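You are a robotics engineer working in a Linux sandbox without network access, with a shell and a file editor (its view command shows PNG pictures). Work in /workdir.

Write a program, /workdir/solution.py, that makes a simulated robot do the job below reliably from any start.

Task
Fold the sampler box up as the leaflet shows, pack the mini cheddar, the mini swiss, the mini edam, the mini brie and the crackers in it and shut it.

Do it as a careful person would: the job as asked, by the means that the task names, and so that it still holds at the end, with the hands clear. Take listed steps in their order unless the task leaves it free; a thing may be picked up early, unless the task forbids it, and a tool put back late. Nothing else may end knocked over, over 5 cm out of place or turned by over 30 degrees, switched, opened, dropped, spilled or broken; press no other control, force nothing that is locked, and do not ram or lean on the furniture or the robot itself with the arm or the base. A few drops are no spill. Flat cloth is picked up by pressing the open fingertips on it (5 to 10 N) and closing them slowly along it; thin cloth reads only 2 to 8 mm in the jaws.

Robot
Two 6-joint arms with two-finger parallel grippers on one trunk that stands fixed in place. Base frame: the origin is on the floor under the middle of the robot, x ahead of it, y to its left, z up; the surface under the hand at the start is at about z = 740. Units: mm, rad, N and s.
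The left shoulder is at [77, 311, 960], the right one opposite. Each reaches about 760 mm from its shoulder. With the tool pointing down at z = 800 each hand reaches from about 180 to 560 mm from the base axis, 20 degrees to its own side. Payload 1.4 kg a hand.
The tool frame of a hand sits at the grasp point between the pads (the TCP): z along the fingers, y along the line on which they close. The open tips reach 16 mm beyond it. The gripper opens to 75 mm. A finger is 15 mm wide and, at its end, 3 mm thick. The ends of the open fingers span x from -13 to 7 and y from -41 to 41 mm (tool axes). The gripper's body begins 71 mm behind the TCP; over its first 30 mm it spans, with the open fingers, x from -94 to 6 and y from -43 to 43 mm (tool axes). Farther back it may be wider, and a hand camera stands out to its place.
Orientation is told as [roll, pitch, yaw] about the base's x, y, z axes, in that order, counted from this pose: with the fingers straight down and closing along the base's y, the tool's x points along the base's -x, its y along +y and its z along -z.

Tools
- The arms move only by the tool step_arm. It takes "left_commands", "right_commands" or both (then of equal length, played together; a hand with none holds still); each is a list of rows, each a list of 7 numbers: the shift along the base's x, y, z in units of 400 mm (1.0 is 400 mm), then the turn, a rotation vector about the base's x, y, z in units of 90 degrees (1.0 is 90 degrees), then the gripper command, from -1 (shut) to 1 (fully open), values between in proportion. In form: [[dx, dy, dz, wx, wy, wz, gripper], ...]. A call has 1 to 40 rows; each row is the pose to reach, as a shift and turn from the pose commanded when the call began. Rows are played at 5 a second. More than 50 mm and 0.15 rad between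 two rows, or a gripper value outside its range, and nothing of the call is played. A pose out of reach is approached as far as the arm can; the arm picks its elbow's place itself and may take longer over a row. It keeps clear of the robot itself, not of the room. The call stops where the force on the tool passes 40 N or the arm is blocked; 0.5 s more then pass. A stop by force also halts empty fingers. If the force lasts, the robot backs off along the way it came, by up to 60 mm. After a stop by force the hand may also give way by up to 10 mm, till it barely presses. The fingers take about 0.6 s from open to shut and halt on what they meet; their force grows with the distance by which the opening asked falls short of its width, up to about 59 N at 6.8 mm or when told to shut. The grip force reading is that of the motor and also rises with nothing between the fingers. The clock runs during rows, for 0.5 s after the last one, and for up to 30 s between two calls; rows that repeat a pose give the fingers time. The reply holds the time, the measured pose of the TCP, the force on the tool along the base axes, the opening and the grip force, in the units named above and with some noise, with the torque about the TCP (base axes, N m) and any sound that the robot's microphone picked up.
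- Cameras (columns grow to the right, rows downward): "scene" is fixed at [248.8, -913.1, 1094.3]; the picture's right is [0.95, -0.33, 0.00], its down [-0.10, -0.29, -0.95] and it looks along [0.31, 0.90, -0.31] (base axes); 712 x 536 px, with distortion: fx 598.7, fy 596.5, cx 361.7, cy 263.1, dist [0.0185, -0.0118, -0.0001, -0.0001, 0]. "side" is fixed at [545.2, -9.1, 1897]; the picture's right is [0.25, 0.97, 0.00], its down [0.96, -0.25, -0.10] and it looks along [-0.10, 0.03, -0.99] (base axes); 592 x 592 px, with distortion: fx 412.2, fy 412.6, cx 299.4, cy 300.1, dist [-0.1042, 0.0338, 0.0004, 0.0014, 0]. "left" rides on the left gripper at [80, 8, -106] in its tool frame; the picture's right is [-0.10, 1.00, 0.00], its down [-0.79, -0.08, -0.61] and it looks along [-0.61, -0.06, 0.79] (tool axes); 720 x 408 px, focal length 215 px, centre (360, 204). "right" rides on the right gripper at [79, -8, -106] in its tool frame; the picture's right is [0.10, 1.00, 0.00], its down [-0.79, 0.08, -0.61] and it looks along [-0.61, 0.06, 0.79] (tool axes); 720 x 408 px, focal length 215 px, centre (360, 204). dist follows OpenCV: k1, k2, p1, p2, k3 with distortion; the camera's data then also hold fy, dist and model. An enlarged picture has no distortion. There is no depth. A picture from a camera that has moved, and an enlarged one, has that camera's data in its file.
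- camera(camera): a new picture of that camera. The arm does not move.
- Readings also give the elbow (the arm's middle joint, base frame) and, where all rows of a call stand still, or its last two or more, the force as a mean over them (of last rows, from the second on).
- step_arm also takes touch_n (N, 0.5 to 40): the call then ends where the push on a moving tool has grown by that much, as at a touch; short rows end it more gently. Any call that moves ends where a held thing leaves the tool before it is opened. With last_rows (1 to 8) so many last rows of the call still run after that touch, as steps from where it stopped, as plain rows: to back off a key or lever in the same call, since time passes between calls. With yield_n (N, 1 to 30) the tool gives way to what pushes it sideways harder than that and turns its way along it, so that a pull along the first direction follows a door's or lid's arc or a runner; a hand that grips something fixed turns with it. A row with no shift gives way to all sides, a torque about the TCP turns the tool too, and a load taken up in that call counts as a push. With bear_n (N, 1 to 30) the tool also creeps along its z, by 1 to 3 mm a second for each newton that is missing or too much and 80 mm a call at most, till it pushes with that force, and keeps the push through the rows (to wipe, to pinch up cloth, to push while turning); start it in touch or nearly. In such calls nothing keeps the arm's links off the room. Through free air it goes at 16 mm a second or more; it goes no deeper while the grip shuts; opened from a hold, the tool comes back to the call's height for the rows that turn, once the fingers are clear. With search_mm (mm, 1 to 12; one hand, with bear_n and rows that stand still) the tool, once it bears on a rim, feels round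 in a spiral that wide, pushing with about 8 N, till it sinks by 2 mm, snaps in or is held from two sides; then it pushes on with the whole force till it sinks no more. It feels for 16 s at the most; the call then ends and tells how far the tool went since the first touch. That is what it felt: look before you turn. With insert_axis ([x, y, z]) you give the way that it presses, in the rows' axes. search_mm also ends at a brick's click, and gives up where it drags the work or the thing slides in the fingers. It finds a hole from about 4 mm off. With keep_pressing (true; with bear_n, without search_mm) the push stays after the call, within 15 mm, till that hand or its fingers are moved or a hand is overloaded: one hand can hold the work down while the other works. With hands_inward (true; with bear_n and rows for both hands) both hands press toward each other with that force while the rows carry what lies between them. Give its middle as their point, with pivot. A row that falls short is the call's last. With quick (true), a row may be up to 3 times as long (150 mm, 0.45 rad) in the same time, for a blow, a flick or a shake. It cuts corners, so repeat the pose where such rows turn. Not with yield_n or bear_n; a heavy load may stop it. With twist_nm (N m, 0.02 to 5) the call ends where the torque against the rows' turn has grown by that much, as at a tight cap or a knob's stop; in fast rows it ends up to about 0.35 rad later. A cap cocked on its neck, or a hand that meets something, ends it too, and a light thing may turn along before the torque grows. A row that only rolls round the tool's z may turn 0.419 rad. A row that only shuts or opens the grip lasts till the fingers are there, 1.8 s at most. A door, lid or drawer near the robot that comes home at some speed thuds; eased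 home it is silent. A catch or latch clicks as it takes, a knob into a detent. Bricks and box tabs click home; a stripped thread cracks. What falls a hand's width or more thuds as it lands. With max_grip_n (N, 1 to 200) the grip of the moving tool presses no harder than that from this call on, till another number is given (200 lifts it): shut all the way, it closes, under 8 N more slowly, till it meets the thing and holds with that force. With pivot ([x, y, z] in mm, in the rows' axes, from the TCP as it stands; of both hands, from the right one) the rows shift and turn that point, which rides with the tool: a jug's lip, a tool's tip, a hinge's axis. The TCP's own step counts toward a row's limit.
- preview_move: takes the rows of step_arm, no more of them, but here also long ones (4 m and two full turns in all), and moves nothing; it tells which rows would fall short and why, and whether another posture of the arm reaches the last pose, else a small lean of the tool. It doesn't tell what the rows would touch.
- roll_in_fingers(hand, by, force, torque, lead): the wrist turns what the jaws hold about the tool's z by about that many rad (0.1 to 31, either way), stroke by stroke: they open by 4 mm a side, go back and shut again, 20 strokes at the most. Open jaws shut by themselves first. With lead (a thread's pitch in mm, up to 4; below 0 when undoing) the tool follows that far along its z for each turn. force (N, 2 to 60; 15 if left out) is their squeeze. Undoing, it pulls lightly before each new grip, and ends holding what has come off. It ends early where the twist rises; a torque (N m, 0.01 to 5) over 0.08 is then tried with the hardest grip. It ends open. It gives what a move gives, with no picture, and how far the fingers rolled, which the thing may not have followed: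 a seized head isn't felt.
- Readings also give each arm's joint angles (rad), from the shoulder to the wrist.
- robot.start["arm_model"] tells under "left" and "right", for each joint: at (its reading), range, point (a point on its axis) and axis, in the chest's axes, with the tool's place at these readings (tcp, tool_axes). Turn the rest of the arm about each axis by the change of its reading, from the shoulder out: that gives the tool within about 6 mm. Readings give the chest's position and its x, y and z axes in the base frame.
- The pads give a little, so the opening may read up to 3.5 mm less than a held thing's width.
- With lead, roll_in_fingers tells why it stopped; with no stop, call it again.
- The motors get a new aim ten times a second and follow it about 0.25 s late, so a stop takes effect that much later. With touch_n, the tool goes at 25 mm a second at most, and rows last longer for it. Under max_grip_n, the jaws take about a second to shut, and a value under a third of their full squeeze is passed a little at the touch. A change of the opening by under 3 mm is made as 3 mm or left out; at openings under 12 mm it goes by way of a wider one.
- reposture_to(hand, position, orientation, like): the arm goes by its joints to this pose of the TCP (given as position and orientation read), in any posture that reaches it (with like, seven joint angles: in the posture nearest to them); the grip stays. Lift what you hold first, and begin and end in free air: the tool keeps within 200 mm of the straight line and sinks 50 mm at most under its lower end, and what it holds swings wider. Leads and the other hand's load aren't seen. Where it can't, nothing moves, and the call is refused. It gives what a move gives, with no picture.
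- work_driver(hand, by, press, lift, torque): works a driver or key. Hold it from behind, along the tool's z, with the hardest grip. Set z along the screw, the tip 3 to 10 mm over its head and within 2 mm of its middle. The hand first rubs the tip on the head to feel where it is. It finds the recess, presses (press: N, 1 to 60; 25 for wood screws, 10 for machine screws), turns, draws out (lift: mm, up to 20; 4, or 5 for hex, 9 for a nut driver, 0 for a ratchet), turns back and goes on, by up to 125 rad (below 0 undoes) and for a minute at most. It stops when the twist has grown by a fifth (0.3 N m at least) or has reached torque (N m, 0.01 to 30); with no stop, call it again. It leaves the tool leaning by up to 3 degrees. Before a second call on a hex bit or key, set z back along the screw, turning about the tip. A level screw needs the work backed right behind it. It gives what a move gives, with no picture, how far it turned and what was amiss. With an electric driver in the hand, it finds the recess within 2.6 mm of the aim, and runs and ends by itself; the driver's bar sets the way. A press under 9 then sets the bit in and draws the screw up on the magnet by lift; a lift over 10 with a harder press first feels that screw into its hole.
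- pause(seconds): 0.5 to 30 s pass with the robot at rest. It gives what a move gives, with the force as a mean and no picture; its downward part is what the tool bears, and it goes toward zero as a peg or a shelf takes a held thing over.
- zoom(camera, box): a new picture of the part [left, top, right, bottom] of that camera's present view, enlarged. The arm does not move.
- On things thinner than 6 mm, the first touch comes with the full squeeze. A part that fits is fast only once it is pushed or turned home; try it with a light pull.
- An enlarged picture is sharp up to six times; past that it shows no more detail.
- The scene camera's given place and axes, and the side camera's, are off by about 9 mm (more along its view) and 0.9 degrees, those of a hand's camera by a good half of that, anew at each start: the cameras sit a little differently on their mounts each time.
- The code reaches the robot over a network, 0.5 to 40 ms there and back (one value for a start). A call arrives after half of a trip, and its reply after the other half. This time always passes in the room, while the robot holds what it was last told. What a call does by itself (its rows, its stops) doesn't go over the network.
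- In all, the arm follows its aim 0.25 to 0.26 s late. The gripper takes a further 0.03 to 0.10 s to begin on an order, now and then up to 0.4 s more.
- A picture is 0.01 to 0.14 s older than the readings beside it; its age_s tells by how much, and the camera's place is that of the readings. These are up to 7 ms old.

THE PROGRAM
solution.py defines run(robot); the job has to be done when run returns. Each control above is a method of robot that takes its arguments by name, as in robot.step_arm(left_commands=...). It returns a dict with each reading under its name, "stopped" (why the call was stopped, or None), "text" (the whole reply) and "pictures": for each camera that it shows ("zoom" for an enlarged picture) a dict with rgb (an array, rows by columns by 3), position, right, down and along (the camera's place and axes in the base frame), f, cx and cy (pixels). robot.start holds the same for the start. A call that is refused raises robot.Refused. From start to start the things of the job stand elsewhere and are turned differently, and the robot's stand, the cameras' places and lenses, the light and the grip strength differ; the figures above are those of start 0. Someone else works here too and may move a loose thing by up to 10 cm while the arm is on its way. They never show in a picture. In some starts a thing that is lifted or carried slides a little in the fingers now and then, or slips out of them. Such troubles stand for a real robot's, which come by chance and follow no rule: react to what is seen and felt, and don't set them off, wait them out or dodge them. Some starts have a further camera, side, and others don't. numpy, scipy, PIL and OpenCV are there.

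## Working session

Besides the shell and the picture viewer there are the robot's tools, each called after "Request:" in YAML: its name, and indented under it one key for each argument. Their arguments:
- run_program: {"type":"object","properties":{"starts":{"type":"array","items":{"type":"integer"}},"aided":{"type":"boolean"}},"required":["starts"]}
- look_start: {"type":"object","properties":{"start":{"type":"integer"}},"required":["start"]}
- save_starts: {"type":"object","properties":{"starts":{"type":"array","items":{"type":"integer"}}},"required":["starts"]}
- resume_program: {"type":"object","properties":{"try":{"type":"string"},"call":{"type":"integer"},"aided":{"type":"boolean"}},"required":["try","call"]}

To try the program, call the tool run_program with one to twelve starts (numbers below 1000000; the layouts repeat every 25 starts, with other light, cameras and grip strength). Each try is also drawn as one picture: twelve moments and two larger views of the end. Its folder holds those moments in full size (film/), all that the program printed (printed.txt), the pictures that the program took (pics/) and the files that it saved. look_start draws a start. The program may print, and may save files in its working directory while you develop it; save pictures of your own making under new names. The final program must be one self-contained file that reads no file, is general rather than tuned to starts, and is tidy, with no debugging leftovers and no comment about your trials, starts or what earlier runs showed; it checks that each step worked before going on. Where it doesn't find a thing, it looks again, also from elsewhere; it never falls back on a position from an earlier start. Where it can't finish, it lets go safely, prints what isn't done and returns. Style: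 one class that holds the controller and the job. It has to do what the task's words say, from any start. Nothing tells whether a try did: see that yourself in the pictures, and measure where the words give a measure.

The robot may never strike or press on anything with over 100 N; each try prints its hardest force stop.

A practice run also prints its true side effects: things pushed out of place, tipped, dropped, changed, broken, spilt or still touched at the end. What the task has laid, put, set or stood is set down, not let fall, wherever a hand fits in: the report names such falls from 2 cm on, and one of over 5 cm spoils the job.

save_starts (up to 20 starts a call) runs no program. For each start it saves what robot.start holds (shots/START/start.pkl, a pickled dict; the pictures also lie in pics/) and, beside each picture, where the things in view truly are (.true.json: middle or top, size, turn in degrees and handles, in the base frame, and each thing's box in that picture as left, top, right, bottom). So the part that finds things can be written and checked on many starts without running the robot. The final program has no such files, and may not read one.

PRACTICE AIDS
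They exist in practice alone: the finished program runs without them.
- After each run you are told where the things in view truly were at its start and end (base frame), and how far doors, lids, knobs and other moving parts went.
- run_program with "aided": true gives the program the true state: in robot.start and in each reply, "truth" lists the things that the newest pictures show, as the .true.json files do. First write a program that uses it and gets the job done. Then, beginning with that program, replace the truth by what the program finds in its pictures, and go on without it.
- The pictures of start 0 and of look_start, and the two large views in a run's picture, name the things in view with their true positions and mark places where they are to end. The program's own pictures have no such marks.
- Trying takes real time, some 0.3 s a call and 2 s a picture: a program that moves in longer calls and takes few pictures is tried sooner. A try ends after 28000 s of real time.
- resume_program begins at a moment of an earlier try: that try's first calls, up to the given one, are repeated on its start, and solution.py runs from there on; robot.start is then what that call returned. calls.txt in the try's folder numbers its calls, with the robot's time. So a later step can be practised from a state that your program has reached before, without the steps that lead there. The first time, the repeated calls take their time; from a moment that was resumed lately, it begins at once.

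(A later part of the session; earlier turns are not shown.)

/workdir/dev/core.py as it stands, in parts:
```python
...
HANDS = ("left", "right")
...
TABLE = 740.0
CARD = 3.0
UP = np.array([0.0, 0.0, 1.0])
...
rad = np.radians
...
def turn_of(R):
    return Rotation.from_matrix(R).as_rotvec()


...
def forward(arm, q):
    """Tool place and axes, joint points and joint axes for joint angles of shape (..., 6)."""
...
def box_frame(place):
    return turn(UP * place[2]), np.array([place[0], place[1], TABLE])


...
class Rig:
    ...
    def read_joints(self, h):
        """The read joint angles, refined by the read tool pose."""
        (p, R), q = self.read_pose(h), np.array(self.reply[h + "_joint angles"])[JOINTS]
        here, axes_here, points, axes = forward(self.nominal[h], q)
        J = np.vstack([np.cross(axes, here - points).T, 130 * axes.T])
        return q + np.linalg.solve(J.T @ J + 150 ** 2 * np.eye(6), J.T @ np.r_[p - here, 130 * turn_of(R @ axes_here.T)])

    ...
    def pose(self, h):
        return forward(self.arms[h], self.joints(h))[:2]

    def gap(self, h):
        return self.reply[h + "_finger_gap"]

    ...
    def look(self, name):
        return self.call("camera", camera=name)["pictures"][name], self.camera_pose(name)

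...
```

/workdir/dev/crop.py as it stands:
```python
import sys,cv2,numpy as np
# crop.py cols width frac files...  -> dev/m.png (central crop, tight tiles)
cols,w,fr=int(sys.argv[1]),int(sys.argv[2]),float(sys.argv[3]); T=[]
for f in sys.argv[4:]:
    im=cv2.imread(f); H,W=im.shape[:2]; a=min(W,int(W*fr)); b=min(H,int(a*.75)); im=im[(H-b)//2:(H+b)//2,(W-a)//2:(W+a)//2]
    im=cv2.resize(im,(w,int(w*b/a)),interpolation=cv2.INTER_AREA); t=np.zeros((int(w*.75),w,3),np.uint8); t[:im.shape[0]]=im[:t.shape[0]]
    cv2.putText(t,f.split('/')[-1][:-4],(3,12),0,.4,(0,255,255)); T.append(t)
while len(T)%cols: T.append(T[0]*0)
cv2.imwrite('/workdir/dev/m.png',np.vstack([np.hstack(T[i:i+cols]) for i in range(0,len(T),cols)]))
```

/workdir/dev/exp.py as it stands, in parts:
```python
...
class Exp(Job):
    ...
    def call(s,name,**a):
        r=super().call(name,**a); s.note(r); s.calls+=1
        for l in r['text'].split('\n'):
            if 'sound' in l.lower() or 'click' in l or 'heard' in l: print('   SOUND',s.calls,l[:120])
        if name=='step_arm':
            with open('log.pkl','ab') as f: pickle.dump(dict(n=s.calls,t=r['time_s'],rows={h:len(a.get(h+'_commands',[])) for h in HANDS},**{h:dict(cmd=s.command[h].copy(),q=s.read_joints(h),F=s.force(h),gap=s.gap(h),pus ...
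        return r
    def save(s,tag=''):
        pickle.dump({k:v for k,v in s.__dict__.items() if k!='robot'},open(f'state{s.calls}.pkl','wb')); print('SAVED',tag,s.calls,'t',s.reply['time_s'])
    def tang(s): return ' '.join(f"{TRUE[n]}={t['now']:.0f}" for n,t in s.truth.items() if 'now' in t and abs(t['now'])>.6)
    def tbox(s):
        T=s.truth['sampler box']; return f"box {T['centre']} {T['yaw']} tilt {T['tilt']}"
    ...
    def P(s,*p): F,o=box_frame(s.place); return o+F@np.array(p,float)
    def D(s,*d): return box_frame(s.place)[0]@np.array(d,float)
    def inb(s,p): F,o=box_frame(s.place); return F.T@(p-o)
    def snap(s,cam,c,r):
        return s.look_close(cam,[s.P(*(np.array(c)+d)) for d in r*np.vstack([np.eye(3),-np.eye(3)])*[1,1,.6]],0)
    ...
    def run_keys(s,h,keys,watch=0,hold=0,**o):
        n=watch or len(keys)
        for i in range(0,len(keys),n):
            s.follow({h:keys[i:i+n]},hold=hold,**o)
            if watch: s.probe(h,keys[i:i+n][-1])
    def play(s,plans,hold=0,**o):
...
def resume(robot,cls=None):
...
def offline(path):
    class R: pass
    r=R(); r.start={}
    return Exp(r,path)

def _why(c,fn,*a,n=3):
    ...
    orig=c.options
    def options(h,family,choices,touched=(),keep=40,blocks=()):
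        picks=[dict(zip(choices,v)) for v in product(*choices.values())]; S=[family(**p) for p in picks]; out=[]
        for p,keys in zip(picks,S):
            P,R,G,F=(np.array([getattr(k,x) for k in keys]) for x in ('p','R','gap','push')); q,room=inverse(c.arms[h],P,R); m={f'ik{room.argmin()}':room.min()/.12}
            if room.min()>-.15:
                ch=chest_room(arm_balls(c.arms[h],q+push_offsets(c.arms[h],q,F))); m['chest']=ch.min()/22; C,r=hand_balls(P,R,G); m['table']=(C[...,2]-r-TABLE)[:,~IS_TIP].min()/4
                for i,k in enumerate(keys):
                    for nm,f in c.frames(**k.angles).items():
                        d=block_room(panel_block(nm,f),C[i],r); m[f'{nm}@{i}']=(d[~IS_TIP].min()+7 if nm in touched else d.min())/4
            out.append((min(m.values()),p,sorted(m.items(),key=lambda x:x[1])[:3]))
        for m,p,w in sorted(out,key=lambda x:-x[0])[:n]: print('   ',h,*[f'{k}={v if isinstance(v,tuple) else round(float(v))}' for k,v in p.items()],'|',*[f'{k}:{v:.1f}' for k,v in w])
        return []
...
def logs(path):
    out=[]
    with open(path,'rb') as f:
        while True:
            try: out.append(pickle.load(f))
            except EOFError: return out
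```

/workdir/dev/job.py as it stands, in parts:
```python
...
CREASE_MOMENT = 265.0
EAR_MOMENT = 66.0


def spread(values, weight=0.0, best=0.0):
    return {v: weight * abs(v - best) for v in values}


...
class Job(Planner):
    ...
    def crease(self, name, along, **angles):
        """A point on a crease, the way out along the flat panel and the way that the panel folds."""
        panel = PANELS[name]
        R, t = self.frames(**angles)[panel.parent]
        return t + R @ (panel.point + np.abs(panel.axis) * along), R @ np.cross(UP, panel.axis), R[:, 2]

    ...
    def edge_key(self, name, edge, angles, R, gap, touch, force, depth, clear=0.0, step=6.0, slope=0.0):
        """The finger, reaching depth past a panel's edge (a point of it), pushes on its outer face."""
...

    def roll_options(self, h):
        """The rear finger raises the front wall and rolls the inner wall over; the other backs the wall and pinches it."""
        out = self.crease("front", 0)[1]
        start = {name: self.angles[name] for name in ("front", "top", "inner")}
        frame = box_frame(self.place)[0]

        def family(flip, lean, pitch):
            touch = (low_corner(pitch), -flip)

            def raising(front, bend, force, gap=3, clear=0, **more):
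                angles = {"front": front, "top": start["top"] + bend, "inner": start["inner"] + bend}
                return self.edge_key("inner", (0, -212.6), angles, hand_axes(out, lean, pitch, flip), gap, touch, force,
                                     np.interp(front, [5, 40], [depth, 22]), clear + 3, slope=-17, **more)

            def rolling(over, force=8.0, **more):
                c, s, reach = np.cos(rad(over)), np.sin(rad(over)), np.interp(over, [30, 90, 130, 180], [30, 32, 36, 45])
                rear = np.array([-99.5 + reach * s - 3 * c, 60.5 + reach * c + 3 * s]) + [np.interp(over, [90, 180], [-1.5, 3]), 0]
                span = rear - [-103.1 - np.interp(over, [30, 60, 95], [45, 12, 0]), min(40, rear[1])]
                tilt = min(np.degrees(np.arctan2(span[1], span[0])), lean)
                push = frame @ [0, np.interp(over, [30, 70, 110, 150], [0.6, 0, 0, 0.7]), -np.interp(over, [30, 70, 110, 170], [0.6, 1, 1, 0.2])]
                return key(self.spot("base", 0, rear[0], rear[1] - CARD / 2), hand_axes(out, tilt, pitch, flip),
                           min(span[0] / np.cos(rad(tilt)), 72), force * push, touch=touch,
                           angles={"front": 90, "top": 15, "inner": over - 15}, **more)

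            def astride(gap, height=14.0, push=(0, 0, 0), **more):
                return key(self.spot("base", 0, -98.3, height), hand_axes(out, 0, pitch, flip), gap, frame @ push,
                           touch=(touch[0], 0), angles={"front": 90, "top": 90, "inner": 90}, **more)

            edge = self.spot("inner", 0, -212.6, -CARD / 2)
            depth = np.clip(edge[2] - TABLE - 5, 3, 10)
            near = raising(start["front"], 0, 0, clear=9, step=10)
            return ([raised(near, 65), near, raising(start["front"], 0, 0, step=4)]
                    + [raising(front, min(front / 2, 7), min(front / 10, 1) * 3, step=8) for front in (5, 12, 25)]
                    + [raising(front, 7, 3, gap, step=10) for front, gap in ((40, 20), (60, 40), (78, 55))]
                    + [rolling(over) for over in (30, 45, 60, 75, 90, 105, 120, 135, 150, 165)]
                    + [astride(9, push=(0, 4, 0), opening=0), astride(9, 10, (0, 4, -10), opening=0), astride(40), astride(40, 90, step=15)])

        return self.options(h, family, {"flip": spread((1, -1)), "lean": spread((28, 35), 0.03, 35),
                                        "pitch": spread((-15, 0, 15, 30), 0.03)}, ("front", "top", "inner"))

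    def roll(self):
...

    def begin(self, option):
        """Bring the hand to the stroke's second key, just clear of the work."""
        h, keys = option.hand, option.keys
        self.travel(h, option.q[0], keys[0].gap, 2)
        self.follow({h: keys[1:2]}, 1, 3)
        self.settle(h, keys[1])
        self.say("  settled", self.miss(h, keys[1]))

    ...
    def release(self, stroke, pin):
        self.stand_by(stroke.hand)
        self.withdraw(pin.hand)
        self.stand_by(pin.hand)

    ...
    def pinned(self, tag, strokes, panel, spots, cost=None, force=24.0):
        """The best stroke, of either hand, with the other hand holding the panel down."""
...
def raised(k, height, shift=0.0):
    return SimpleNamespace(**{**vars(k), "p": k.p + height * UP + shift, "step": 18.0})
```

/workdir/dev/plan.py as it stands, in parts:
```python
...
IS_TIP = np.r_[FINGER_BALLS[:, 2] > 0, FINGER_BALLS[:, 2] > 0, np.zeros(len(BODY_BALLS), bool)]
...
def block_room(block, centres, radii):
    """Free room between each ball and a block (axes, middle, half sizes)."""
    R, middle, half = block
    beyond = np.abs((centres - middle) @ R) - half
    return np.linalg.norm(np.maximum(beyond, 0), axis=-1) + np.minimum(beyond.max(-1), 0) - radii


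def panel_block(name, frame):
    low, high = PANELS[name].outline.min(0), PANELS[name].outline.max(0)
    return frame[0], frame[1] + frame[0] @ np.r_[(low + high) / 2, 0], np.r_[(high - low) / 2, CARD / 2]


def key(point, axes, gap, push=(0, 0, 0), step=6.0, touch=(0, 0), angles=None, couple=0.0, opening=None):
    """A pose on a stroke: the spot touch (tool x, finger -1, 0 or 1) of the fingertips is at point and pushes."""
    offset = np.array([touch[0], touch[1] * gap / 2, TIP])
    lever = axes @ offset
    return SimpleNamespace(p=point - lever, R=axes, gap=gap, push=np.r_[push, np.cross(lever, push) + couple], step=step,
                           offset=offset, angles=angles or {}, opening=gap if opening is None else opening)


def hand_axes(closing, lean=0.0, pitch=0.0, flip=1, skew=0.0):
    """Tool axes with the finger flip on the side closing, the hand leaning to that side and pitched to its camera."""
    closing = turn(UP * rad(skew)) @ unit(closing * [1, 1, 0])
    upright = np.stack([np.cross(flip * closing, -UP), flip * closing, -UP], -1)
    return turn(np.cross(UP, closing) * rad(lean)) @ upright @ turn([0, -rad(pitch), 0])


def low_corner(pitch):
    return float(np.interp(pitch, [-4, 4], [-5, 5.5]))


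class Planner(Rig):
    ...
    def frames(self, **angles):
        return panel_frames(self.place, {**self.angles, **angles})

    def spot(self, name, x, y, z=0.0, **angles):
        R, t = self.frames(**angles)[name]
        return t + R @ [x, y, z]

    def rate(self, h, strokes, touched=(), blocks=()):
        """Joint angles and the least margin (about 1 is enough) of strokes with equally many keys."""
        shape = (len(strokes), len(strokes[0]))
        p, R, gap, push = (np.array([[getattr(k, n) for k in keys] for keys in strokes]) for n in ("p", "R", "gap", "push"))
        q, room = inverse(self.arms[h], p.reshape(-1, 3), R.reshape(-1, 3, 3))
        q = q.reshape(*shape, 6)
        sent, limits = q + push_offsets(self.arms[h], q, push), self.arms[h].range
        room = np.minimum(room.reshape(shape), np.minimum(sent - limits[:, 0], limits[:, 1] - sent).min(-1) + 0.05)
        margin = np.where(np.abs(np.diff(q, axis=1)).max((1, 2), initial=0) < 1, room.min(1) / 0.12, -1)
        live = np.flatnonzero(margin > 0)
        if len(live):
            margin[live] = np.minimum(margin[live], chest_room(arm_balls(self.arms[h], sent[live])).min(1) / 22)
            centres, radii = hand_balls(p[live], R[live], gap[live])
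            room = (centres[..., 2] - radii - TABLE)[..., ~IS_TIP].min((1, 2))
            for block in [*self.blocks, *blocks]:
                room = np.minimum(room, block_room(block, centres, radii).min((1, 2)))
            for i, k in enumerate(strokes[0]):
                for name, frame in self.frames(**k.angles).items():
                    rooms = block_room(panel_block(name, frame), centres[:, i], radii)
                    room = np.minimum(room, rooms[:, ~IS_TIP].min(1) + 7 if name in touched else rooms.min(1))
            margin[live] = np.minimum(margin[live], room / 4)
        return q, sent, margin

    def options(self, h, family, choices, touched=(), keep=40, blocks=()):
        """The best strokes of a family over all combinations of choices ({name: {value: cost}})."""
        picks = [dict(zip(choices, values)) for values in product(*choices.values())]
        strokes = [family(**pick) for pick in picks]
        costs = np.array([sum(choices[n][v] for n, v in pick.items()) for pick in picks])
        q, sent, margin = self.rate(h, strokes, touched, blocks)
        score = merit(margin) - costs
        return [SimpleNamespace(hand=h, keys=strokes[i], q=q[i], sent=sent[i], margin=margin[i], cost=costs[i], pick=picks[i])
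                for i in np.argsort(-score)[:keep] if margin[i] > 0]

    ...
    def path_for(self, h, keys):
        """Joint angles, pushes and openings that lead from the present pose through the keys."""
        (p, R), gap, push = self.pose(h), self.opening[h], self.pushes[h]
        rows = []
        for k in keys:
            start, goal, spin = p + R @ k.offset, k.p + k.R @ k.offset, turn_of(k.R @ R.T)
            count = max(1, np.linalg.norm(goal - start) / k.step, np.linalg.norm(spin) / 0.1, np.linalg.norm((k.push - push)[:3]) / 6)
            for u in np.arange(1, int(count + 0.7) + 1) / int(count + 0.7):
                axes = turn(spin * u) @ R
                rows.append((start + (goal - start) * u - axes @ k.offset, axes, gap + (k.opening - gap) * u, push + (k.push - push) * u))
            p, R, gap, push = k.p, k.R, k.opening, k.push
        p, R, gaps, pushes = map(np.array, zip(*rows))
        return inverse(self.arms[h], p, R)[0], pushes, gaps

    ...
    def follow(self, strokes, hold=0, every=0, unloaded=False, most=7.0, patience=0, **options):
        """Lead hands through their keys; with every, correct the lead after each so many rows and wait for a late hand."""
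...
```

Request:
resume_program:
  try: "051_start22"
  call: 709
  aided: true

```text
start 22: the program ran to its end; ended at 601 s after 45 calls; force stops 0; side effects: sampler is still touched; sampler front is still touched; sampler inner is still touched; picture: runs/053_start22/film.png
truly, at the start (base frame, mm): sampler box middle [417.0, -21.0, 741.0], turned 174.0 degrees; mini cheddar middle [511.0, 260.0, 751.0], turned 85.0 degrees; sampler box inside top [417.0, -23.0, 743.0], turned 174.0 degrees; mini swiss middle [404.0, -555.0, 751.0], turned -16.0 degrees; mini edam middle [383.0, 271.0, 751.0], turned -17.0 degrees; mini brie middle [673.0, 206.0, 751.0], turned -32.0 degrees; crackers middle [508.0, -542.0, 751.0], turned 56.0 degrees; sampler box right front ear middle [307.0, 118.0, 741.0], turned to -0.0 degrees (shut 90.0, open 0.0); sampler box right side middle [294.0, -9.0, 741.0], turned to 0.0 degrees (shut 90.0, open 0.0); sampler box front wall middle [430.0, 107.0, 741.0], turned to -0.0 degrees (shut 90.0, open 0.0); sampler box wall top middle [432.0, 136.0, 741.0], turned to -0.0 degrees (shut 90.0, open 0.0); sampler box inner wall middle [435.0, 166.0, 741.0], turned to 0.0 degrees (shut 90.0, open 0.0); sampler box lid flap middle [380.0, -389.0, 741.0], turned to 0.0 degrees (shut 90.0, open 0.0); sampler box right back ear middle [282.0, -136.0, 741.0], turned to 0.0 degrees (shut 90.0, open 0.0); sampler box left front ear middle [552.0, 94.0, 741.0], turned to -0.0 degrees (shut 90.0, open 0.0); sampler box left side middle [539.0, -33.0, 741.0], turned to 0.0 degrees (shut 90.0, open 0.0)
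truly, at the end (base frame, mm): sampler box middle [396.0, -24.0, 741.0], turned 178.0 degrees; mini cheddar middle [511.0, 260.0, 751.0], turned 85.0 degrees; sampler box inside top [396.0, -26.0, 743.0], turned 178.0 degrees; mini swiss middle [404.0, -555.0, 751.0], turned -16.0 degrees; mini edam middle [383.0, 271.0, 751.0], turned -17.0 degrees; mini brie middle [673.0, 206.0, 751.0], turned -32.0 degrees; crackers middle [508.0, -542.0, 751.0], turned 56.0 degrees; sampler box front wall middle [399.0, 77.0, 768.0], turned to 90.4 degrees (shut 90.0, open 0.0); sampler box inner wall middle [399.0, 71.0, 772.0], turned to 118.6 degrees (shut 90.0, open 0.0); sampler box wall top middle [399.0, 74.0, 796.0], turned to 61.0 degrees (shut 90.0, open 0.0); sampler box back wall middle [391.0, -152.0, 741.0], turned to 0.0 degrees (shut 90.0, open 0.0); sampler box right front ear middle [331.0, 76.0, 769.0], turned to 90.0 degrees (shut 90.0, open 0.0); sampler box right back ear middle [324.0, -122.0, 769.0], turned to 86.0 degrees (shut 90.0, open 0.0); sampler box left back ear middle [460.0, -126.0, 769.0], turned to 87.7 degrees (shut 90.0, open 0.0); sampler box right side middle [298.0, -21.0, 768.0], turned to 87.9 degrees (shut 90.0, open 0.0); sampler box left side middle [493.0, -27.0, 768.0], turned to 88.1 degrees (shut 90.0, open 0.0)
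truly, parts that move: sampler box right front ear turns from 90 (shut) to 0 (open) degrees: -0 at the start, -0 to 94.7 on the way, 90 at the end; sampler box right side turns from 90 (shut) to 0 (open) degrees: 0 at the start, 0 to 87.9 on the way, 87.9 at the end; sampler box front wall turns from 90 (shut) to 0 (open) degrees: -0 at the start, -0 to 91.1 on the way, 90.4 at the end; sampler box wall top turns from 90 (shut) to 0 (open) degrees: -0 at the start, -0 to 61 on the way, 61 at the end; sampler box inner wall turns from 90 (shut) to 0 (open) degrees: 0 at the start, 0 to 126.3 on the way, 118.6 at the end; sampler box lid flap turns from 90 (shut) to 0 (open) degrees: 0 at the start, 0 to 0 on the way, 0 at the end; sampler box right back ear turns from 90 (shut) to 0 (open) degrees: 0 at the start, 0 to 86 on the way, 86 at the end; sampler box left front ear turns from 90 (shut) to 0 (open) degrees: -0 at the start, -0 to 90.6 on the way, 90 at the end
   {'front': 90, 'top': 15, 'inner': 120} miss [-3.8  0.1 -6.2] F [ 3.2 -6.6  3.5] gap 33 fear+=91 side+=85 front=90 top=20 inner=118 fear-=90 side-=88 
   {'front': 90, 'top': 15, 'inner': 135} miss [-2.9 -0.   2.9] F [ 0.9 -4.7  6.4] gap 29 fear+=90 side+=85 front=90 top=21 inner=122 fear-=91 side-=88 
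   {'front': 90, 'top': 15, 'inner': 150} miss [-2.7  0.5  6.9] F [ 2.3 -8.  15.7] gap 22 fear+=90 side+=86 front=90 top=28 inner=126 fear-=91 side-=88 
SAVED  730 t 590.8
   {'front': 90, 'top': 90, 'inner': 90} miss [-3.3  1.8  7.2] F [ 4.9 -5.3 16.9] gap 14 fear+=90 side+=87 front=90 top=45 inner=124 fear-=90 side-=88 
SAVED  734 t 592.7
   {'front': 90, 'top': 90, 'inner': 90} miss [-5.6  0.8  6.3] F [ 1.6 -4.8  5.3] gap 9 fear+=90 side+=88 front=91 top=54 inner=123 fear-=90 side-=88 
   {'front': 90, 'top': 90, 'inner': 90} miss [-6.3  1.2 10. ] F [ 1.3 -6.  23.9] gap 9 fear+=90 side+=88 front=90 top=59 inner=120 fear-=90 side-=88 
   {'front': 90, 'top': 90, 'inner': 90} miss [-4.  -1.1  2.1] F [ 1.4 -4.6 30.8] gap 9 fear+=90 side+=88 front=90 top=60 inner=119 fear-=90 side-=88 
   {'front': 90, 'top': 90, 'inner': 90} miss [-4.4 -0.5 -5.5] F [-1.2 -3.5 31.8] gap 9 fear+=90 side+=88 front=90 top=61 inner=119 fear-=90 side-=88 
SAVED  754 t 601.3
```

```bash
cd /workdir; cat > solution.py <<'E'
import sys
sys.path.insert(0,'/workdir/dev')
from exp import *
def run(robot):
    c=resume(robot)
    stroke,pin=c.keep; h,keys=stroke.hand,stroke.keys
    out=c.crease('front',0)[1]
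    def K(pitch,x,z,f,gap=13,opening=None): return key(c.P(x,-98.3,z),hand_axes(out,0,pitch,1),gap,c.D(0,1,-f),touch=(0,0),angles={'front':90,'top':90,'inner':90},opening=opening,step=4)
    print(c.inb(c.pose(h)[0]),c.D(1,0,0)@c.pose(h)[1])
    sx=np.sign(c.D(1,0,0)@c.pose(h)[1][:,0])
    c.trim[h]*=0
    c.run_keys(h,[K(0,20*sx,24,0),K(-26,50*sx,28,0)],1,every=2,patience=1)
    c.save()
    c.follow({h:[K(-26,50*sx,28,0,9,0)]},hold=5,max_grip_n=12)
    for z,f in ((22,8),(18,16),(16,24),(14,30)):
        c.run_keys(h,[K(-26,50*sx,z,f,9,0)],1,hold=2); print(c.inb(c.pose(h)[0]+c.pose(h)[1][:,2]*15))
    c.snap('scene',(0,-98,40),110); c.look(pin.hand)
    c.follow({h:[K(-26,50*sx,20,0,9,0)]},hold=2)
    c.save()
E
```

```text
(no output)
```

Request:
resume_program:
  try: "053_start22"
  call: 734
  aided: true

```text
start 22: the program crashed; ended at 620 s after 66 calls; force stops 0; side effects: sampler is still touched; sampler front is still touched; sampler inner is still touched; sampler roll is still touched; picture: runs/054_start22/film.png
truly, at the start (base frame, mm): sampler box middle [417.0, -21.0, 741.0], turned 174.0 degrees; mini cheddar middle [511.0, 260.0, 751.0], turned 85.0 degrees; sampler box inside top [417.0, -23.0, 743.0], turned 174.0 degrees; mini swiss middle [404.0, -555.0, 751.0], turned -16.0 degrees; mini edam middle [383.0, 271.0, 751.0], turned -17.0 degrees; mini brie middle [673.0, 206.0, 751.0], turned -32.0 degrees; crackers middle [508.0, -542.0, 751.0], turned 56.0 degrees; sampler box right front ear middle [307.0, 118.0, 741.0], turned to -0.0 degrees (shut 90.0, open 0.0); sampler box right side middle [294.0, -9.0, 741.0], turned to 0.0 degrees (shut 90.0, open 0.0); sampler box front wall middle [430.0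, 107.0, 741.0], turned to -0.0 degrees (shut 90.0, open 0.0); sampler box wall top middle [432.0, 136.0, 741.0], turned to -0.0 degrees (shut 90.0, open 0.0); sampler box inner wall middle [435.0, 166.0, 741.0], turned to 0.0 degrees (shut 90.0, open 0.0); sampler box lid flap middle [380.0, -389.0, 741.0], turned to 0.0 degrees (shut 90.0, open 0.0); sampler box right back ear middle [282.0, -136.0, 741.0], turned to 0.0 degrees (shut 90.0, open 0.0); sampler box left front ear middle [552.0, 94.0, 741.0], turned to -0.0 degrees (shut 90.0, open 0.0); sampler box left side middle [539.0, -33.0, 741.0], turned to 0.0 degrees (shut 90.0, open 0.0)
truly, at the end (base frame, mm): sampler box middle [389.0, -26.0, 742.0], turned -179.0 degrees; mini cheddar middle [511.0, 260.0, 751.0], turned 85.0 degrees; sampler box inside top [390.0, -28.0, 743.0], turned -179.0 degrees; mini swiss middle [404.0, -555.0, 751.0], turned -16.0 degrees; mini edam middle [383.0, 271.0, 751.0], turned -17.0 degrees; mini brie middle [673.0, 206.0, 751.0], turned -32.0 degrees; crackers middle [508.0, -542.0, 751.0], turned 56.0 degrees; sampler box inner wall middle [388.0, 69.0, 770.0], turned to 100.5 degrees (shut 90.0, open 0.0); sampler box front wall middle [388.0, 76.0, 768.0], turned to 90.1 degrees (shut 90.0, open 0.0); sampler box wall top middle [388.0, 72.0, 795.0], turned to 79.9 degrees (shut 90.0, open 0.0); sampler box right front ear middle [320.0, 71.0, 769.0], turned to 89.7 degrees (shut 90.0, open 0.0); sampler box back wall middle [392.0, -154.0, 742.0], turned to 0.0 degrees (shut 90.0, open 0.0); sampler box right back ear middle [324.0, -127.0, 769.0], turned to 85.9 degrees (shut 90.0, open 0.0); sampler box left back ear middle [459.0, -124.0, 769.0], turned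 to 87.7 degrees (shut 90.0, open 0.0); sampler box right side middle [292.0, -28.0, 768.0], turned to 88.8 degrees (shut 90.0, open 0.0); sampler box left side middle [487.0, -24.0, 768.0], turned to 88.8 degrees (shut 90.0, open 0.0)
truly, parts that move: sampler box right front ear turns from 90 (shut) to 0 (open) degrees: -0 at the start, -0 to 94.7 on the way, 89.7 at the end; sampler box right side turns from 90 (shut) to 0 (open) degrees: 0 at the start, 0 to 88.8 on the way, 88.8 at the end; sampler box front wall turns from 90 (shut) to 0 (open) degrees: -0 at the start, -0 to 91.1 on the way, 90.1 at the end; sampler box wall top turns from 90 (shut) to 0 (open) degrees: -0 at the start, -0 to 79.9 on the way, 79.9 at the end; sampler box inner wall turns from 90 (shut) to 0 (open) degrees: 0 at the start, 0 to 126.3 on the way, 100.5 at the end; sampler box lid flap turns from 90 (shut) to 0 (open) degrees: 0 at the start, 0 to 0 on the way, 0 at the end; sampler box right back ear turns from 90 (shut) to 0 (open) degrees: 0 at the start, 0 to 86 on the way, 85.9 at the end; sampler box left front ear turns from 90 (shut) to 0 (open) degrees: -0 at the start, -0 to 90 on the way, 89.9 at the end
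[ -4.4 -96.8  38.3] [ 1.   0.  -0.3]
   {'front': 90, 'top': 90, 'inner': 90} miss [-12.8   4.5   4.4] F [-4.8 -2.5  2. ] gap 12 fear+=90 side+=88 front=90 top=52 inner=122 fear-=90 side-=88 
   {'front': 90, 'top': 90, 'inner': 90} miss [-4.5  5.9 -1.1] F [0.8 0.1 2.1] gap 11 fear+=90 side+=88 front=90 top=55 inner=121 fear-=90 side-=88 
SAVED  778 t 609.8
   {'front': 90, 'top': 90, 'inner': 90} miss [-3.2  4.4  5.5] F [ 0.8  1.3 13.7] gap 9 fear+=90 side+=88 front=90 top=59 inner=120 fear-=90 side-=88 
[ 46.8 -93.9  27.5]
   {'front': 90, 'top': 90, 'inner': 90} miss [-3.   4.7 10.3] F [-1.6  1.  23.1] gap 9 fear+=90 side+=88 front=90 top=60 inner=119 fear-=90 side-=88 
[ 47.  -93.6  28.3]
   {'front': 90, 'top': 90, 'inner': 90} miss [1.4 2.9 9.2] F [-0.5  0.8 30.6] gap 9 fear+=90 side+=88 front=90 top=63 inner=117 fear-=90 side-=88 
[ 51.4 -95.4  25.2]
   SOUND 794 heard: click, click
   {'front': 90, 'top': 90, 'inner': 90} miss [ 2.5  2.8 10.4] F [ 0.9  1.6 36.9] gap 10 fear+=90 side+=89 front=90 top=80 inner=100 fear-=90 side-=89 
[ 52.5 -95.5  24.4]
Traceback (most recent call last):
  File "solution.py", line 18, in run
    c.follow({h:[K(-26,50*sx,20,0,9,0)]},hold=2)
    ~~~~~~~~^^^^^^^^^^^^^^^^^^^^^^^^^^^^^^^^^^^^
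  File "/workdir/dev/plan.py", line 175, in follow
    self.play(plans, hold * (rows[-1] == count - 1), **options)
    ~~~~~~~~~^^^^^^^^^^^^^^^^^^^^^^^^^^^^^^^^^^^^^^^^^^^^^^^^^^
  File "/workdir/dev/exp.py", line 55, in play
    return super().play(plans,hold,**o)
           ~~~~~~~~~~~~^^^^^^^^^^^^^^^^
  File "/workdir/dev/core.py", line 459, in play
    raise Setback(stopped)
core.Setback: stopped in row 7 (left hand): the arm was blocked; the commanded pose is now the measured one
```

```bash
cd /workdir; cd dev; python3 - <<'E'
from exp import *
c=offline('/workdir/runs/054_start22/state778.pkl')
for run,h,n0 in (('054','left',780),('046','right',272)):
  for l in [l for l in logs(f'/workdir/runs/{run}_start22/log.pkl') if n0<=l['n']<=n0+20 and l['rows'][h]][:8]:
    d=l[h]; (p0,R0),(p1,R1)=(forward(c.nominal[h],d[k])[:2] for k in('q','cmd')); print(l['n'],l['rows'][h],d['F'],'cmd-read',p1-p0,round(np.degrees(np.linalg.norm(turn_of(R1@R0.T)))),'read',p0)
E
tail -3 ../runs/054_start22/calls.txt | cut -c1-400; cd ..; python3 dev/crop.py 2 640 1 $(ls runs/054_start22/pics/*.png | tail -2)
```

```text
780 7 [ 1.3 -0.6  3.3] cmd-read [-33.9  17.8   4.2] 11 read [353.2  71.6 783.5]
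782 4 [-0.9 -1.3 13.7] cmd-read [-32.8  19.9   4.4] 11 read [353.6  72.3 781.6]
786 5 [ 1.6 -1.1 23.1] cmd-read [-28.9  26.2 -27.3] 10 read [354.8  71.6 779.1]
790 6 [ 0.5 -0.8 30.6] cmd-read [-16.1  24.5 -62.5] 7 read [352.7  73.2 773.5]
794 5 [-1.  -1.6 37. ] cmd-read [ -4.5  26.8 -92.4] 8 read [353.   73.3 770.6]
800 7 [-0.1 -1.3  7.2] cmd-read [   2.2   30.1 -127.5] 10 read [354.8  71.2 781.8]
272 1 [12.5 -3.4 11.6] cmd-read [-125.9  -19.6  -34.9] 30 read [453.1 -62.4 798.3]
274 1 [12.  -5.  13.6] cmd-read [-134.7  -20.   -35.3] 32 read [452.3 -62.1 797.8]
276 2 [17.3 -2.8 14.6] cmd-read [-157.5  -27.9  -34.5] 37 read [450.1 -61.8 796.9]
278 1 [ 1.9 -1.9  2.2] cmd-read [-192.1  -36.1  -49.3] 46 read [457.5 -62.8 797.8]
280 10 [-1.4 -0.6  2. ] cmd-read [-159.2  -41.   -22.6] 39 read [409.7 -66.7 765.6]
282 12 [10.3 -0.5 10.6] cmd-read [-97.6 -29.1 -10.7] 24 read [377.6 -68.8 764.3]
286 2 [6.7 0.1 7.1] cmd-read [-65.  -22.3  -8.3] 16 read [365.5 -73.  767.1]
288 2 [-0.1 -1.1 -0.5] cmd-read [-7.3 -3.2 -2.4] 2 read [350.4 -82.  769.8]
798 618.0 s camera
799 618.0 s preview_move
800 620.4 s step_arm
```

View /workdir/dev/m.png

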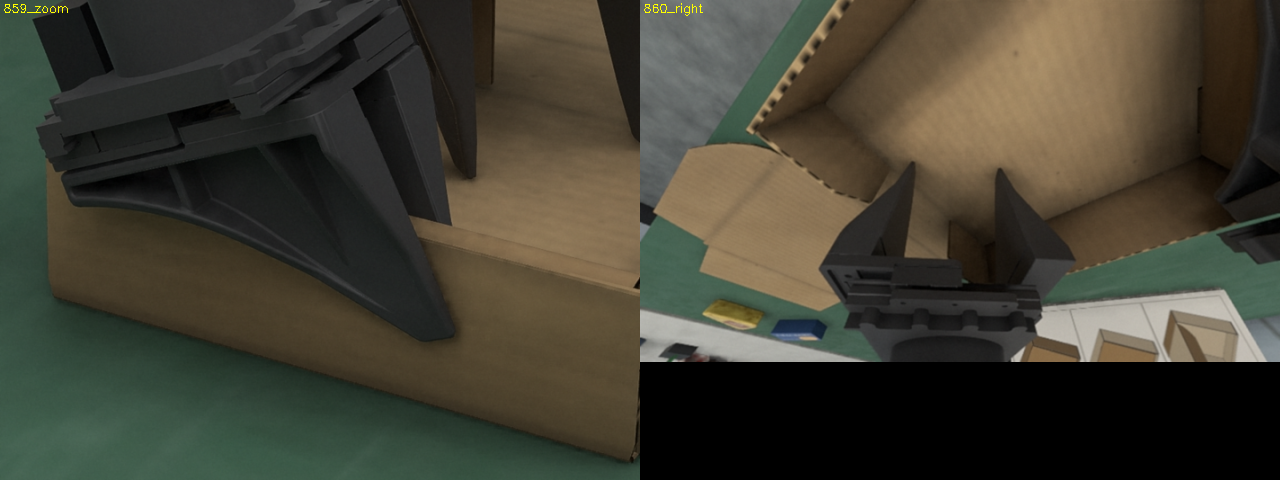

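```bash
cd /workdir; python3 - <<'E'
s=open('dev/job.py').read()
a=s.index("    def roll_options(");b=s.index("    def begin(")
s=s[:a]+'''    def roll_options(self, h):
        """The rear finger raises the front wall and rolls the inner wall over; the palm then presses its tabs home."""
        out = self.crease("front", 0)[1]
        start = {name: self.angles[name] for name in ("front", "top", "inner")}
        frame = box_frame(self.place)[0]

        def family(flip, lean, pitch, along):
            along = along * np.sign(hand_axes(out, flip=flip)[:, 0] @ frame[:, 0])

            def raising(front, bend, force, gap=3, clear=0, **more):
                angles = {"front": front, "top": start["top"] + bend, "inner": start["inner"] + bend}
                return self.edge_key("inner", (along, -214.0), angles, hand_axes(out, lean, pitch, flip), gap,
                                     (low_corner(pitch), -flip), force, np.interp(front, [5, 40], [depth, 21]), clear + 3, slope=-17, **more)

            def rolling(over, force=8.0, **more):
                c, s, reach = np.cos(rad(over)), np.sin(rad(over)), np.interp(over, [30, 90, 130, 165], [30, 32, 34, 36])
                rear = np.array([-99.5 + reach * s - 3 * c, 60.5 + reach * c + 3 * s]) + [np.interp(over, [90, 180], [-1.5, 3]), 0]
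                span = rear - [-103.1 - np.interp(over, [30, 60, 95], [45, 12, 0]), min(40, rear[1])]
                tilt, heel = min(np.degrees(np.arctan2(span[1], span[0])), lean), np.interp(over, [60, 140], [pitch, PALM_PITCH])
                push = frame @ [0, np.interp(over, [30, 70, 110, 150], [0.6, 0, 0, 0.3]), -np.interp(over, [30, 70, 110, 170], [0.6, 1, 1, 0.6])]
                return key(self.spot("base", along, rear[0], rear[1] - CARD / 2), hand_axes(out, tilt, heel, flip),
                           min(span[0] / np.cos(rad(tilt)), 72), force * push, touch=(0, -flip),
                           angles={"front": 90, "top": 15, "inner": over - 15}, **more)

            def astride(gap, height=19.0, force=0.0, **more):
                R = hand_axes(out, 0, PALM_PITCH, flip)
                return key(self.spot("base", along, -98.3, height), R, gap, -force * UP, couple=np.cross(R @ PALM, -force * UP),
                           angles={"front": 90, "top": 90, "inner": 90}, **more)

            edge = self.spot("inner", 0, -212.6, -CARD / 2)
            depth = np.clip(edge[2] - TABLE - 5, 3, 10)
            near = raising(start["front"], 0, 0, clear=9, step=10)
            return ([raised(near, 65), near, raising(start["front"], 0, 0, step=4)]
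                    + [raising(front, min(front / 2, 7), min(front / 10, 1) * 3, step=8) for front in (5, 12, 25)]
                    + [raising(front, 7, 3, gap, step=10) for front, gap in ((40, 20), (60, 40), (78, 55))]
                    + [rolling(over) for over in (30, 45, 60, 75, 90, 105, 120, 135, 150, 162)]
                    + [astride(9, force=3, opening=0), astride(9, force=35, opening=0), astride(9, opening=0),
                       astride(36, 24), astride(36, 90, step=15)])

        return self.options(h, family, {"flip": spread((1, -1)), "lean": spread((28, 35), 0.03, 35), "along": spread((40, 55), 0.01, 40),
                                        "pitch": spread((-20, -8, 8), 0.02, -8)}, ("front", "top", "inner"), pressed=("front", "top", "inner"))

    def roll(self):
        spots = {(x, y): 0.004 * y for x in (-55, -25, 0, 25, 55) for y in (20, 40, 60)}

        def cost(stroke, pin):
            tip = box_frame(self.place)[0][:, 0] @ (stroke.keys[2].p - self.spot("base", 0, 0))
            return 0.5 * ((tip - pin.pick["spot"][0]) / 60) ** 2

        stroke, pin = self.pinned("roll", self.roll_options, "base", spots, cost)
        h, keys = stroke.hand, stroke.keys
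        self.run_keys(h, keys[2:6], 0)
        self.run_keys(h, keys[6:9], self.watch and 3, every=2)
        self.run_keys(h, keys[9:-5], self.watch, every=2, patience=1, max_grip_n=30)
        self.run_keys(h, keys[-5:-4], self.watch and 1, hold=4, max_grip_n=11)
        self.trim[h] = np.zeros(6)
        for force in (14, 22, 27, 31, 34, 37):
            self.run_keys(h, [pushing(keys[-4], force / 35)], self.watch and 1, hold=1)
            if "click" in self.reply["text"]:
                break
        self.follow({h: [pushing(keys[-4], 0.5)]})
        self.run_keys(h, keys[-3:], 0)
        self.release(stroke, pin)

'''+s[b:]
s=s.replace("EAR_MOMENT = 66.0\n","PALM, PALM_PITCH = np.array([-94.0, 0.0, -78.0]), -22.0\n")
s+='''

def pushing(k, share):
    return SimpleNamespace(**{**vars(k), "push": share * k.push})
'''
open('dev/job.py','w').write(s)
s=open('dev/plan.py').read()
s=s.replace("def rate(self, h, strokes, touched=(), blocks=()):","def rate(self, h, strokes, touched=(), blocks=(), pressed=()):").replace("keep=40, blocks=()):","keep=40, blocks=(), pressed=()):").replace("self.rate(h, strokes, touched, blocks)","self.rate(h, strokes, touched, blocks, pressed)")
s=s.replace("""                    rooms = block_room(panel_block(name, frame), centres[:, i], radii)
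                    room = np.minimum(room, rooms[:, ~IS_TIP].min(1) + 7 if name in touched else rooms.min(1))""","""                    if name not in pressed:
                        rooms = block_room(panel_block(name, frame), centres[:, i], radii)
                        room = np.minimum(room, rooms[:, ~IS_TIP].min(1) + 7 if name in touched else rooms.min(1))""")
s=s.replace("np.linalg.norm((k.push - push)[:3]) / 6)","np.linalg.norm((k.push - push)[:3]) / 7)")
open('dev/plan.py','w').write(s)
s=open('dev/exp.py').read()
s=s.replace("keep=40,blocks=()):","keep=40,blocks=(),pressed=()):").replace("for nm,f in c.frames(**k.angles).items():\n","for nm,f in [x for x in c.frames(**k.angles).items() if x[0] not in pressed]:\n")
a=s.index("        if name=='step_arm':");b=s.index("        return r\n",a)
s=s[:a]+s[b:]
s=s.replace("        return super().play(plans,hold,**o)","""        try: super().play(plans,hold,**o)
        finally:
            with open('log.pkl','ab') as f: pickle.dump(dict(n=s.calls,t=s.reply['time_s'],rows={h:len(plans[h][0]) if h in plans else 0 for h in HANDS},**{h:dict(cmd=s.command[h].copy(),q=s.read_joints(h),F=s.force(h),gap=s.gap(h),push=s.pushes[h].copy(),trim=s.trim[h].copy()) for h in HANDS}),f)""")
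open('dev/exp.py','w').write(s)
E
cd dev; python3 - <<'E'
from exp import *
c=offline('/workdir/runs/049_start22/state654.pkl')
for h in HANDS: c.why(c.roll_options,h)
E
cd ..; cat > solution.py <<'E'
import sys
sys.path.insert(0,'/workdir/dev')
from exp import *
def run(robot):
    c=resume(robot); c.sync()
    def done(): c.sync(); print(c.tang(),c.tbox()); c.save()
    c.watch=3
    c.roll(); done()
E
```

```text
    left flip=1 lean=28 along=40 pitch=-20 | fear-@19:-0.3 fear-@20:-0.3 fear-@21:-0.3
    left flip=1 lean=28 along=40 pitch=-8 | fear-@19:-0.3 fear-@20:-0.3 fear-@21:-0.3
    left flip=1 lean=28 along=40 pitch=8 | fear-@19:-0.3 fear-@20:-0.3 fear-@21:-0.3
    right flip=-1 lean=28 along=40 pitch=-20 | ik0:-10.8
    right flip=-1 lean=28 along=55 pitch=-20 | ik0:-11.2
    right flip=-1 lean=35 along=40 pitch=-20 | ik0:-12.5
```

```bash
cd /workdir; sed -i 's/, ("front", "top", "inner"), pressed=("front", "top", "inner"))/, pressed=("front", "top", "inner", "fear+", "fear-"))/' dev/job.py; cd dev; python3 - <<'E'
from exp import *
c=offline('/workdir/runs/049_start22/state654.pkl')
c.why(c.roll_options,'left',n=6)
E
```

```text
    left flip=1 lean=28 along=55 pitch=-20 | ik23:1.0 table:2.1 base@19:3.5
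    left flip=1 lean=28 along=55 pitch=-8 | ik23:1.0 table:3.1 base@19:3.5
    left flip=1 lean=28 along=55 pitch=8 | ik23:1.0 chest:2.0 base@19:3.5
    left flip=1 lean=35 along=55 pitch=-20 | ik23:1.0 table:1.3 base@19:3.5
    left flip=1 lean=35 along=55 pitch=-8 | ik23:1.0 table:2.3 base@19:3.5
    left flip=1 lean=35 along=55 pitch=8 | ik23:1.0 chest:2.0 table:2.9
```

Request:
resume_program:
  try: "049_start22"
  call: 654
  aided: true

```text
start 22: the program crashed; ended at 598 s after 86 calls; force stops 0; side effects: sampler is still touched; sampler front is still touched; sampler inner is still touched; sampler roll is still touched; picture: runs/055_start22/film.png
truly, at the start (base frame, mm): sampler box middle [417.0, -21.0, 741.0], turned 174.0 degrees; mini cheddar middle [511.0, 260.0, 751.0], turned 85.0 degrees; sampler box inside top [417.0, -23.0, 743.0], turned 174.0 degrees; mini swiss middle [404.0, -555.0, 751.0], turned -16.0 degrees; mini edam middle [383.0, 271.0, 751.0], turned -17.0 degrees; mini brie middle [673.0, 206.0, 751.0], turned -32.0 degrees; crackers middle [508.0, -542.0, 751.0], turned 56.0 degrees; sampler box right front ear middle [307.0, 118.0, 741.0], turned to -0.0 degrees (shut 90.0, open 0.0); sampler box right side middle [294.0, -9.0, 741.0], turned to 0.0 degrees (shut 90.0, open 0.0); sampler box front wall middle [430.0, 107.0, 741.0], turned to -0.0 degrees (shut 90.0, open 0.0); sampler box wall top middle [432.0, 136.0, 741.0], turned to -0.0 degrees (shut 90.0, open 0.0); sampler box inner wall middle [435.0, 166.0, 741.0], turned to 0.0 degrees (shut 90.0, open 0.0); sampler box lid flap middle [380.0, -389.0, 741.0], turned to 0.0 degrees (shut 90.0, open 0.0); sampler box right back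 ear middle [282.0, -136.0, 741.0], turned to 0.0 degrees (shut 90.0, open 0.0); sampler box left front ear middle [552.0, 94.0, 741.0], turned to -0.0 degrees (shut 90.0, open 0.0); sampler box left side middle [539.0, -33.0, 741.0], turned to 0.0 degrees (shut 90.0, open 0.0)
truly, at the end (base frame, mm): sampler box middle [395.0, -24.0, 742.0], turned 178.0 degrees; mini cheddar middle [511.0, 260.0, 751.0], turned 85.0 degrees; sampler box inside top [395.0, -26.0, 743.0], turned 178.0 degrees; mini swiss middle [404.0, -555.0, 751.0], turned -16.0 degrees; mini edam middle [383.0, 271.0, 751.0], turned -17.0 degrees; mini brie middle [673.0, 206.0, 751.0], turned -32.0 degrees; crackers middle [508.0, -542.0, 751.0], turned 56.0 degrees; sampler box right front ear middle [330.0, 76.0, 769.0], turned to 89.9 degrees (shut 90.0, open 0.0); sampler box inner wall middle [398.0, 65.0, 775.0], turned to 123.0 degrees (shut 90.0, open 0.0); sampler box front wall middle [399.0, 77.0, 768.0], turned to 90.3 degrees (shut 90.0, open 0.0); sampler box wall top middle [399.0, 75.0, 797.0], turned to 39.8 degrees (shut 90.0, open 0.0); sampler box right back ear middle [323.0, -122.0, 769.0], turned to 86.0 degrees (shut 90.0, open 0.0); sampler box right side middle [298.0, -21.0, 768.0], turned to 87.2 degrees (shut 90.0, open 0.0); sampler box back wall middle [391.0, -152.0, 742.0], turned to 0.0 degrees (shut 90.0, open 0.0); sampler box left back ear middle [461.0, -126.0, 769.0], turned to 87.7 degrees (shut 90.0, open 0.0); sampler box left front ear middle [467.0, 72.0, 769.0], turned to 89.9 degrees (shut 90.0, open 0.0)
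truly, parts that move: sampler box right front ear turns from 90 (shut) to 0 (open) degrees: -0 at the start, -0 to 93.4 on the way, 89.9 at the end; sampler box right side turns from 90 (shut) to 0 (open) degrees: 0 at the start, 0 to 87.2 on the way, 87.2 at the end; sampler box front wall turns from 90 (shut) to 0 (open) degrees: -0 at the start, -0.7 to 91 on the way, 90.3 at the end; sampler box wall top turns from 90 (shut) to 0 (open) degrees: -0 at the start, -0 to 39.8 on the way, 39.8 at the end; sampler box inner wall turns from 90 (shut) to 0 (open) degrees: 0 at the start, 0 to 123.1 on the way, 123 at the end; sampler box lid flap turns from 90 (shut) to 0 (open) degrees: 0 at the start, 0 to 14.2 on the way, 14.2 at the end; sampler box right back ear turns from 90 (shut) to 0 (open) degrees: 0 at the start, 0 to 86 on the way, 86 at the end; sampler box left front ear turns from 90 (shut) to 0 (open) degrees: -0 at the start, -0 to 105.5 on the way, 89.9 at the end
roll 3.2 left 1.0 {flip: 1, lean: 28, along: 55, pitch: -8} right 1.8 {spot: (25, 40), heading: 312, pitch: 0}
  settled [0.5 0.  0.5]
   {'front': 78, 'top': 9, 'inner': 23} miss [2.1 1.9 0.5] F [ 1.7 -2.   1. ] gap 54 fear+=86 side+=79 front=65 top=17 inner=43 fear-=84 side-=87 
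   {'front': 90, 'top': 15, 'inner': 45} miss [-3.3 -1.8 -2.6] F [ 3.3 -1.5  4.9] gap 46 fear+=92 side+=79 front=90 top=18 inner=44 fear-=90 side-=87 
   {'front': 90, 'top': 15, 'inner': 90} miss [-2.3 -0.9  3.3] F [-1.1 -4.1 10.1] gap 37 fear+=93 side+=80 front=91 top=21 inner=81 fear-=104 side-=87 
   {'front': 90, 'top': 15, 'inner': 135} miss [2.9 0.6 6.8] F [-1.6 -4.3 16.2] gap 26 fear+=91 side+=85 front=90 top=24 inner=117 fear-=91 side-=87 
   {'front': 90, 'top': 15, 'inner': 147} miss [4.1 1.  8.2] F [-6. -5. 20.] gap 20 fear+=90 side+=86 front=90 top=32 inner=123 fear-=90 side-=87 
   {'front': 90, 'top': 90, 'inner': 90} miss [3.4 4.5 4.7] F [ 0.7  0.2 18.3] gap 19 fear+=90 side+=87 front=90 top=39 inner=123 fear-=90 side-=87 
   {'front': 90, 'top': 90, 'inner': 90} miss [3.2 5.2 4.6] F [-0.4  1.4 19.6] gap 19 fear+=90 side+=87 front=90 top=39 inner=123 fear-=90 side-=87 
Traceback (most recent call last):
  File "solution.py", line 8, in run
    c.roll(); done()
    ~~~~~~^^
  File "/workdir/dev/job.py", line 203, in roll
    self.run_keys(h, [pushing(keys[-4], force / 35)], self.watch and 1, hold=1)
    ~~~~~~~~~~~~~^^^^^^^^^^^^^^^^^^^^^^^^^^^^^^^^^^^^^^^^^^^^^^^^^^^^^^^^^^^^^^
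  File "/workdir/dev/exp.py", line 43, in run_keys
    s.follow({h:keys[i:i+n]},hold=hold,**o)
    ~~~~~~~~^^^^^^^^^^^^^^^^^^^^^^^^^^^^^^^
  File "/workdir/dev/plan.py", line 176, in follow
    self.play(plans, hold * (rows[-1] == count - 1), **options)
    ~~~~~~~~~^^^^^^^^^^^^^^^^^^^^^^^^^^^^^^^^^^^^^^^^^^^^^^^^^^
  File "/workdir/dev/exp.py", line 53, in play
    try: super().play(plans,hold,**o)
         ~~~~~~~~~~~~^^^^^^^^^^^^^^^^
  File "/workdir/dev/core.py", line 459, in play
    raise Setback(stopped)
core.Setback: stopped in row 2 (left hand): the arm was blocked; the commanded pose is now the measured one
```

```bash
cd /workdir/dev; cat > tb.py <<'E'
from exp import *
import sys,glob
run=glob.glob(f'/workdir/runs/{sys.argv[1]}*')[0]; h=sys.argv[2]; n0,n1=map(int,sys.argv[3:5])
c=offline(sorted(glob.glob(f'/workdir/runs/*_{run.split("_")[-1]}/state*.pkl'))[-1])
for l in [l for l in logs(run+'/log.pkl') if n0<=l['n']<=n1 and l['rows'][h]]:
    d=l[h]; (p0,R0),(p1,R1)=(forward(c.nominal[h],d[k])[:2] for k in('q','cmd')); print(l['n'],l['t'],l['rows'][h],d['F'],'cmd-read',p1-p0,round(np.degrees(np.linalg.norm(turn_of(R1@R0.T)))),'read',p0,'lag',np.degrees(d['cmd']-d['q']),'q',np.degrees(d['q']).round())
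E
python3 tb.py 055 left 722 760; tail -4 ../runs/055_start22/calls.txt; ls ../runs/055_start22
```

```text
722 591.5 1 [ 1.8  4.2 16.2] cmd-read [  3.8 -17.9 -48.4] 4 read [345.1  64.4 790.5] lag [  1.    4.6   1.5 -10.1  -2.3   0.5] q [31. 60. 66. 74. 78. 30.]
726 592.5 2 [ 4.7  3.3 17.9] cmd-read [  6.3 -13.7 -55.4] 4 read [345.1  66.3 789.4] lag [  1.1   4.7   2.3 -11.6  -0.2   0.9] q [31. 61. 66. 74. 78. 29.]
728 593.2 1 [ 6.2  4.8 20. ] cmd-read [  5.8 -17.8 -59.7] 5 read [344.5  67.1 786.4] lag [  1.9   4.9   2.4 -12.8   0.5   2.2] q [31. 61. 67. 74. 78. 30.]
732 595.1 3 [-0.7 -0.2 18.3] cmd-read [ -1.8   5.8 -52.8] 2 read [344.4  70.7 777. ] lag [ 0.1  4.7  3.1 -8.7  1.7 -0.1] q [30. 61. 68. 72. 79. 29.]
736 596.3 2 [ 0.3 -1.4 19.6] cmd-read [-20.3  21.2 -46.5] 7 read [343.6  72.7 777.7] lag [-0.7  5.9  3.1 -2.9  1.6  1. ] q [30. 61. 68. 72. 79. 29.]
740 597.7 1 [-2.6 -0.3  6. ] cmd-read [0. 0. 0.] 0 read [343.4  71.7 780. ] lag [0. 0. 0. 0. 0. 0.] q [30. 61. 68. 73. 78. 29.]
737 596.3 s zoom
738 596.3 s zoom
739 596.3 s preview_move
740 597.7 s step_arm
calls.txt
film
film.png
log.pkl
pics
printed.txt
solution.py
```

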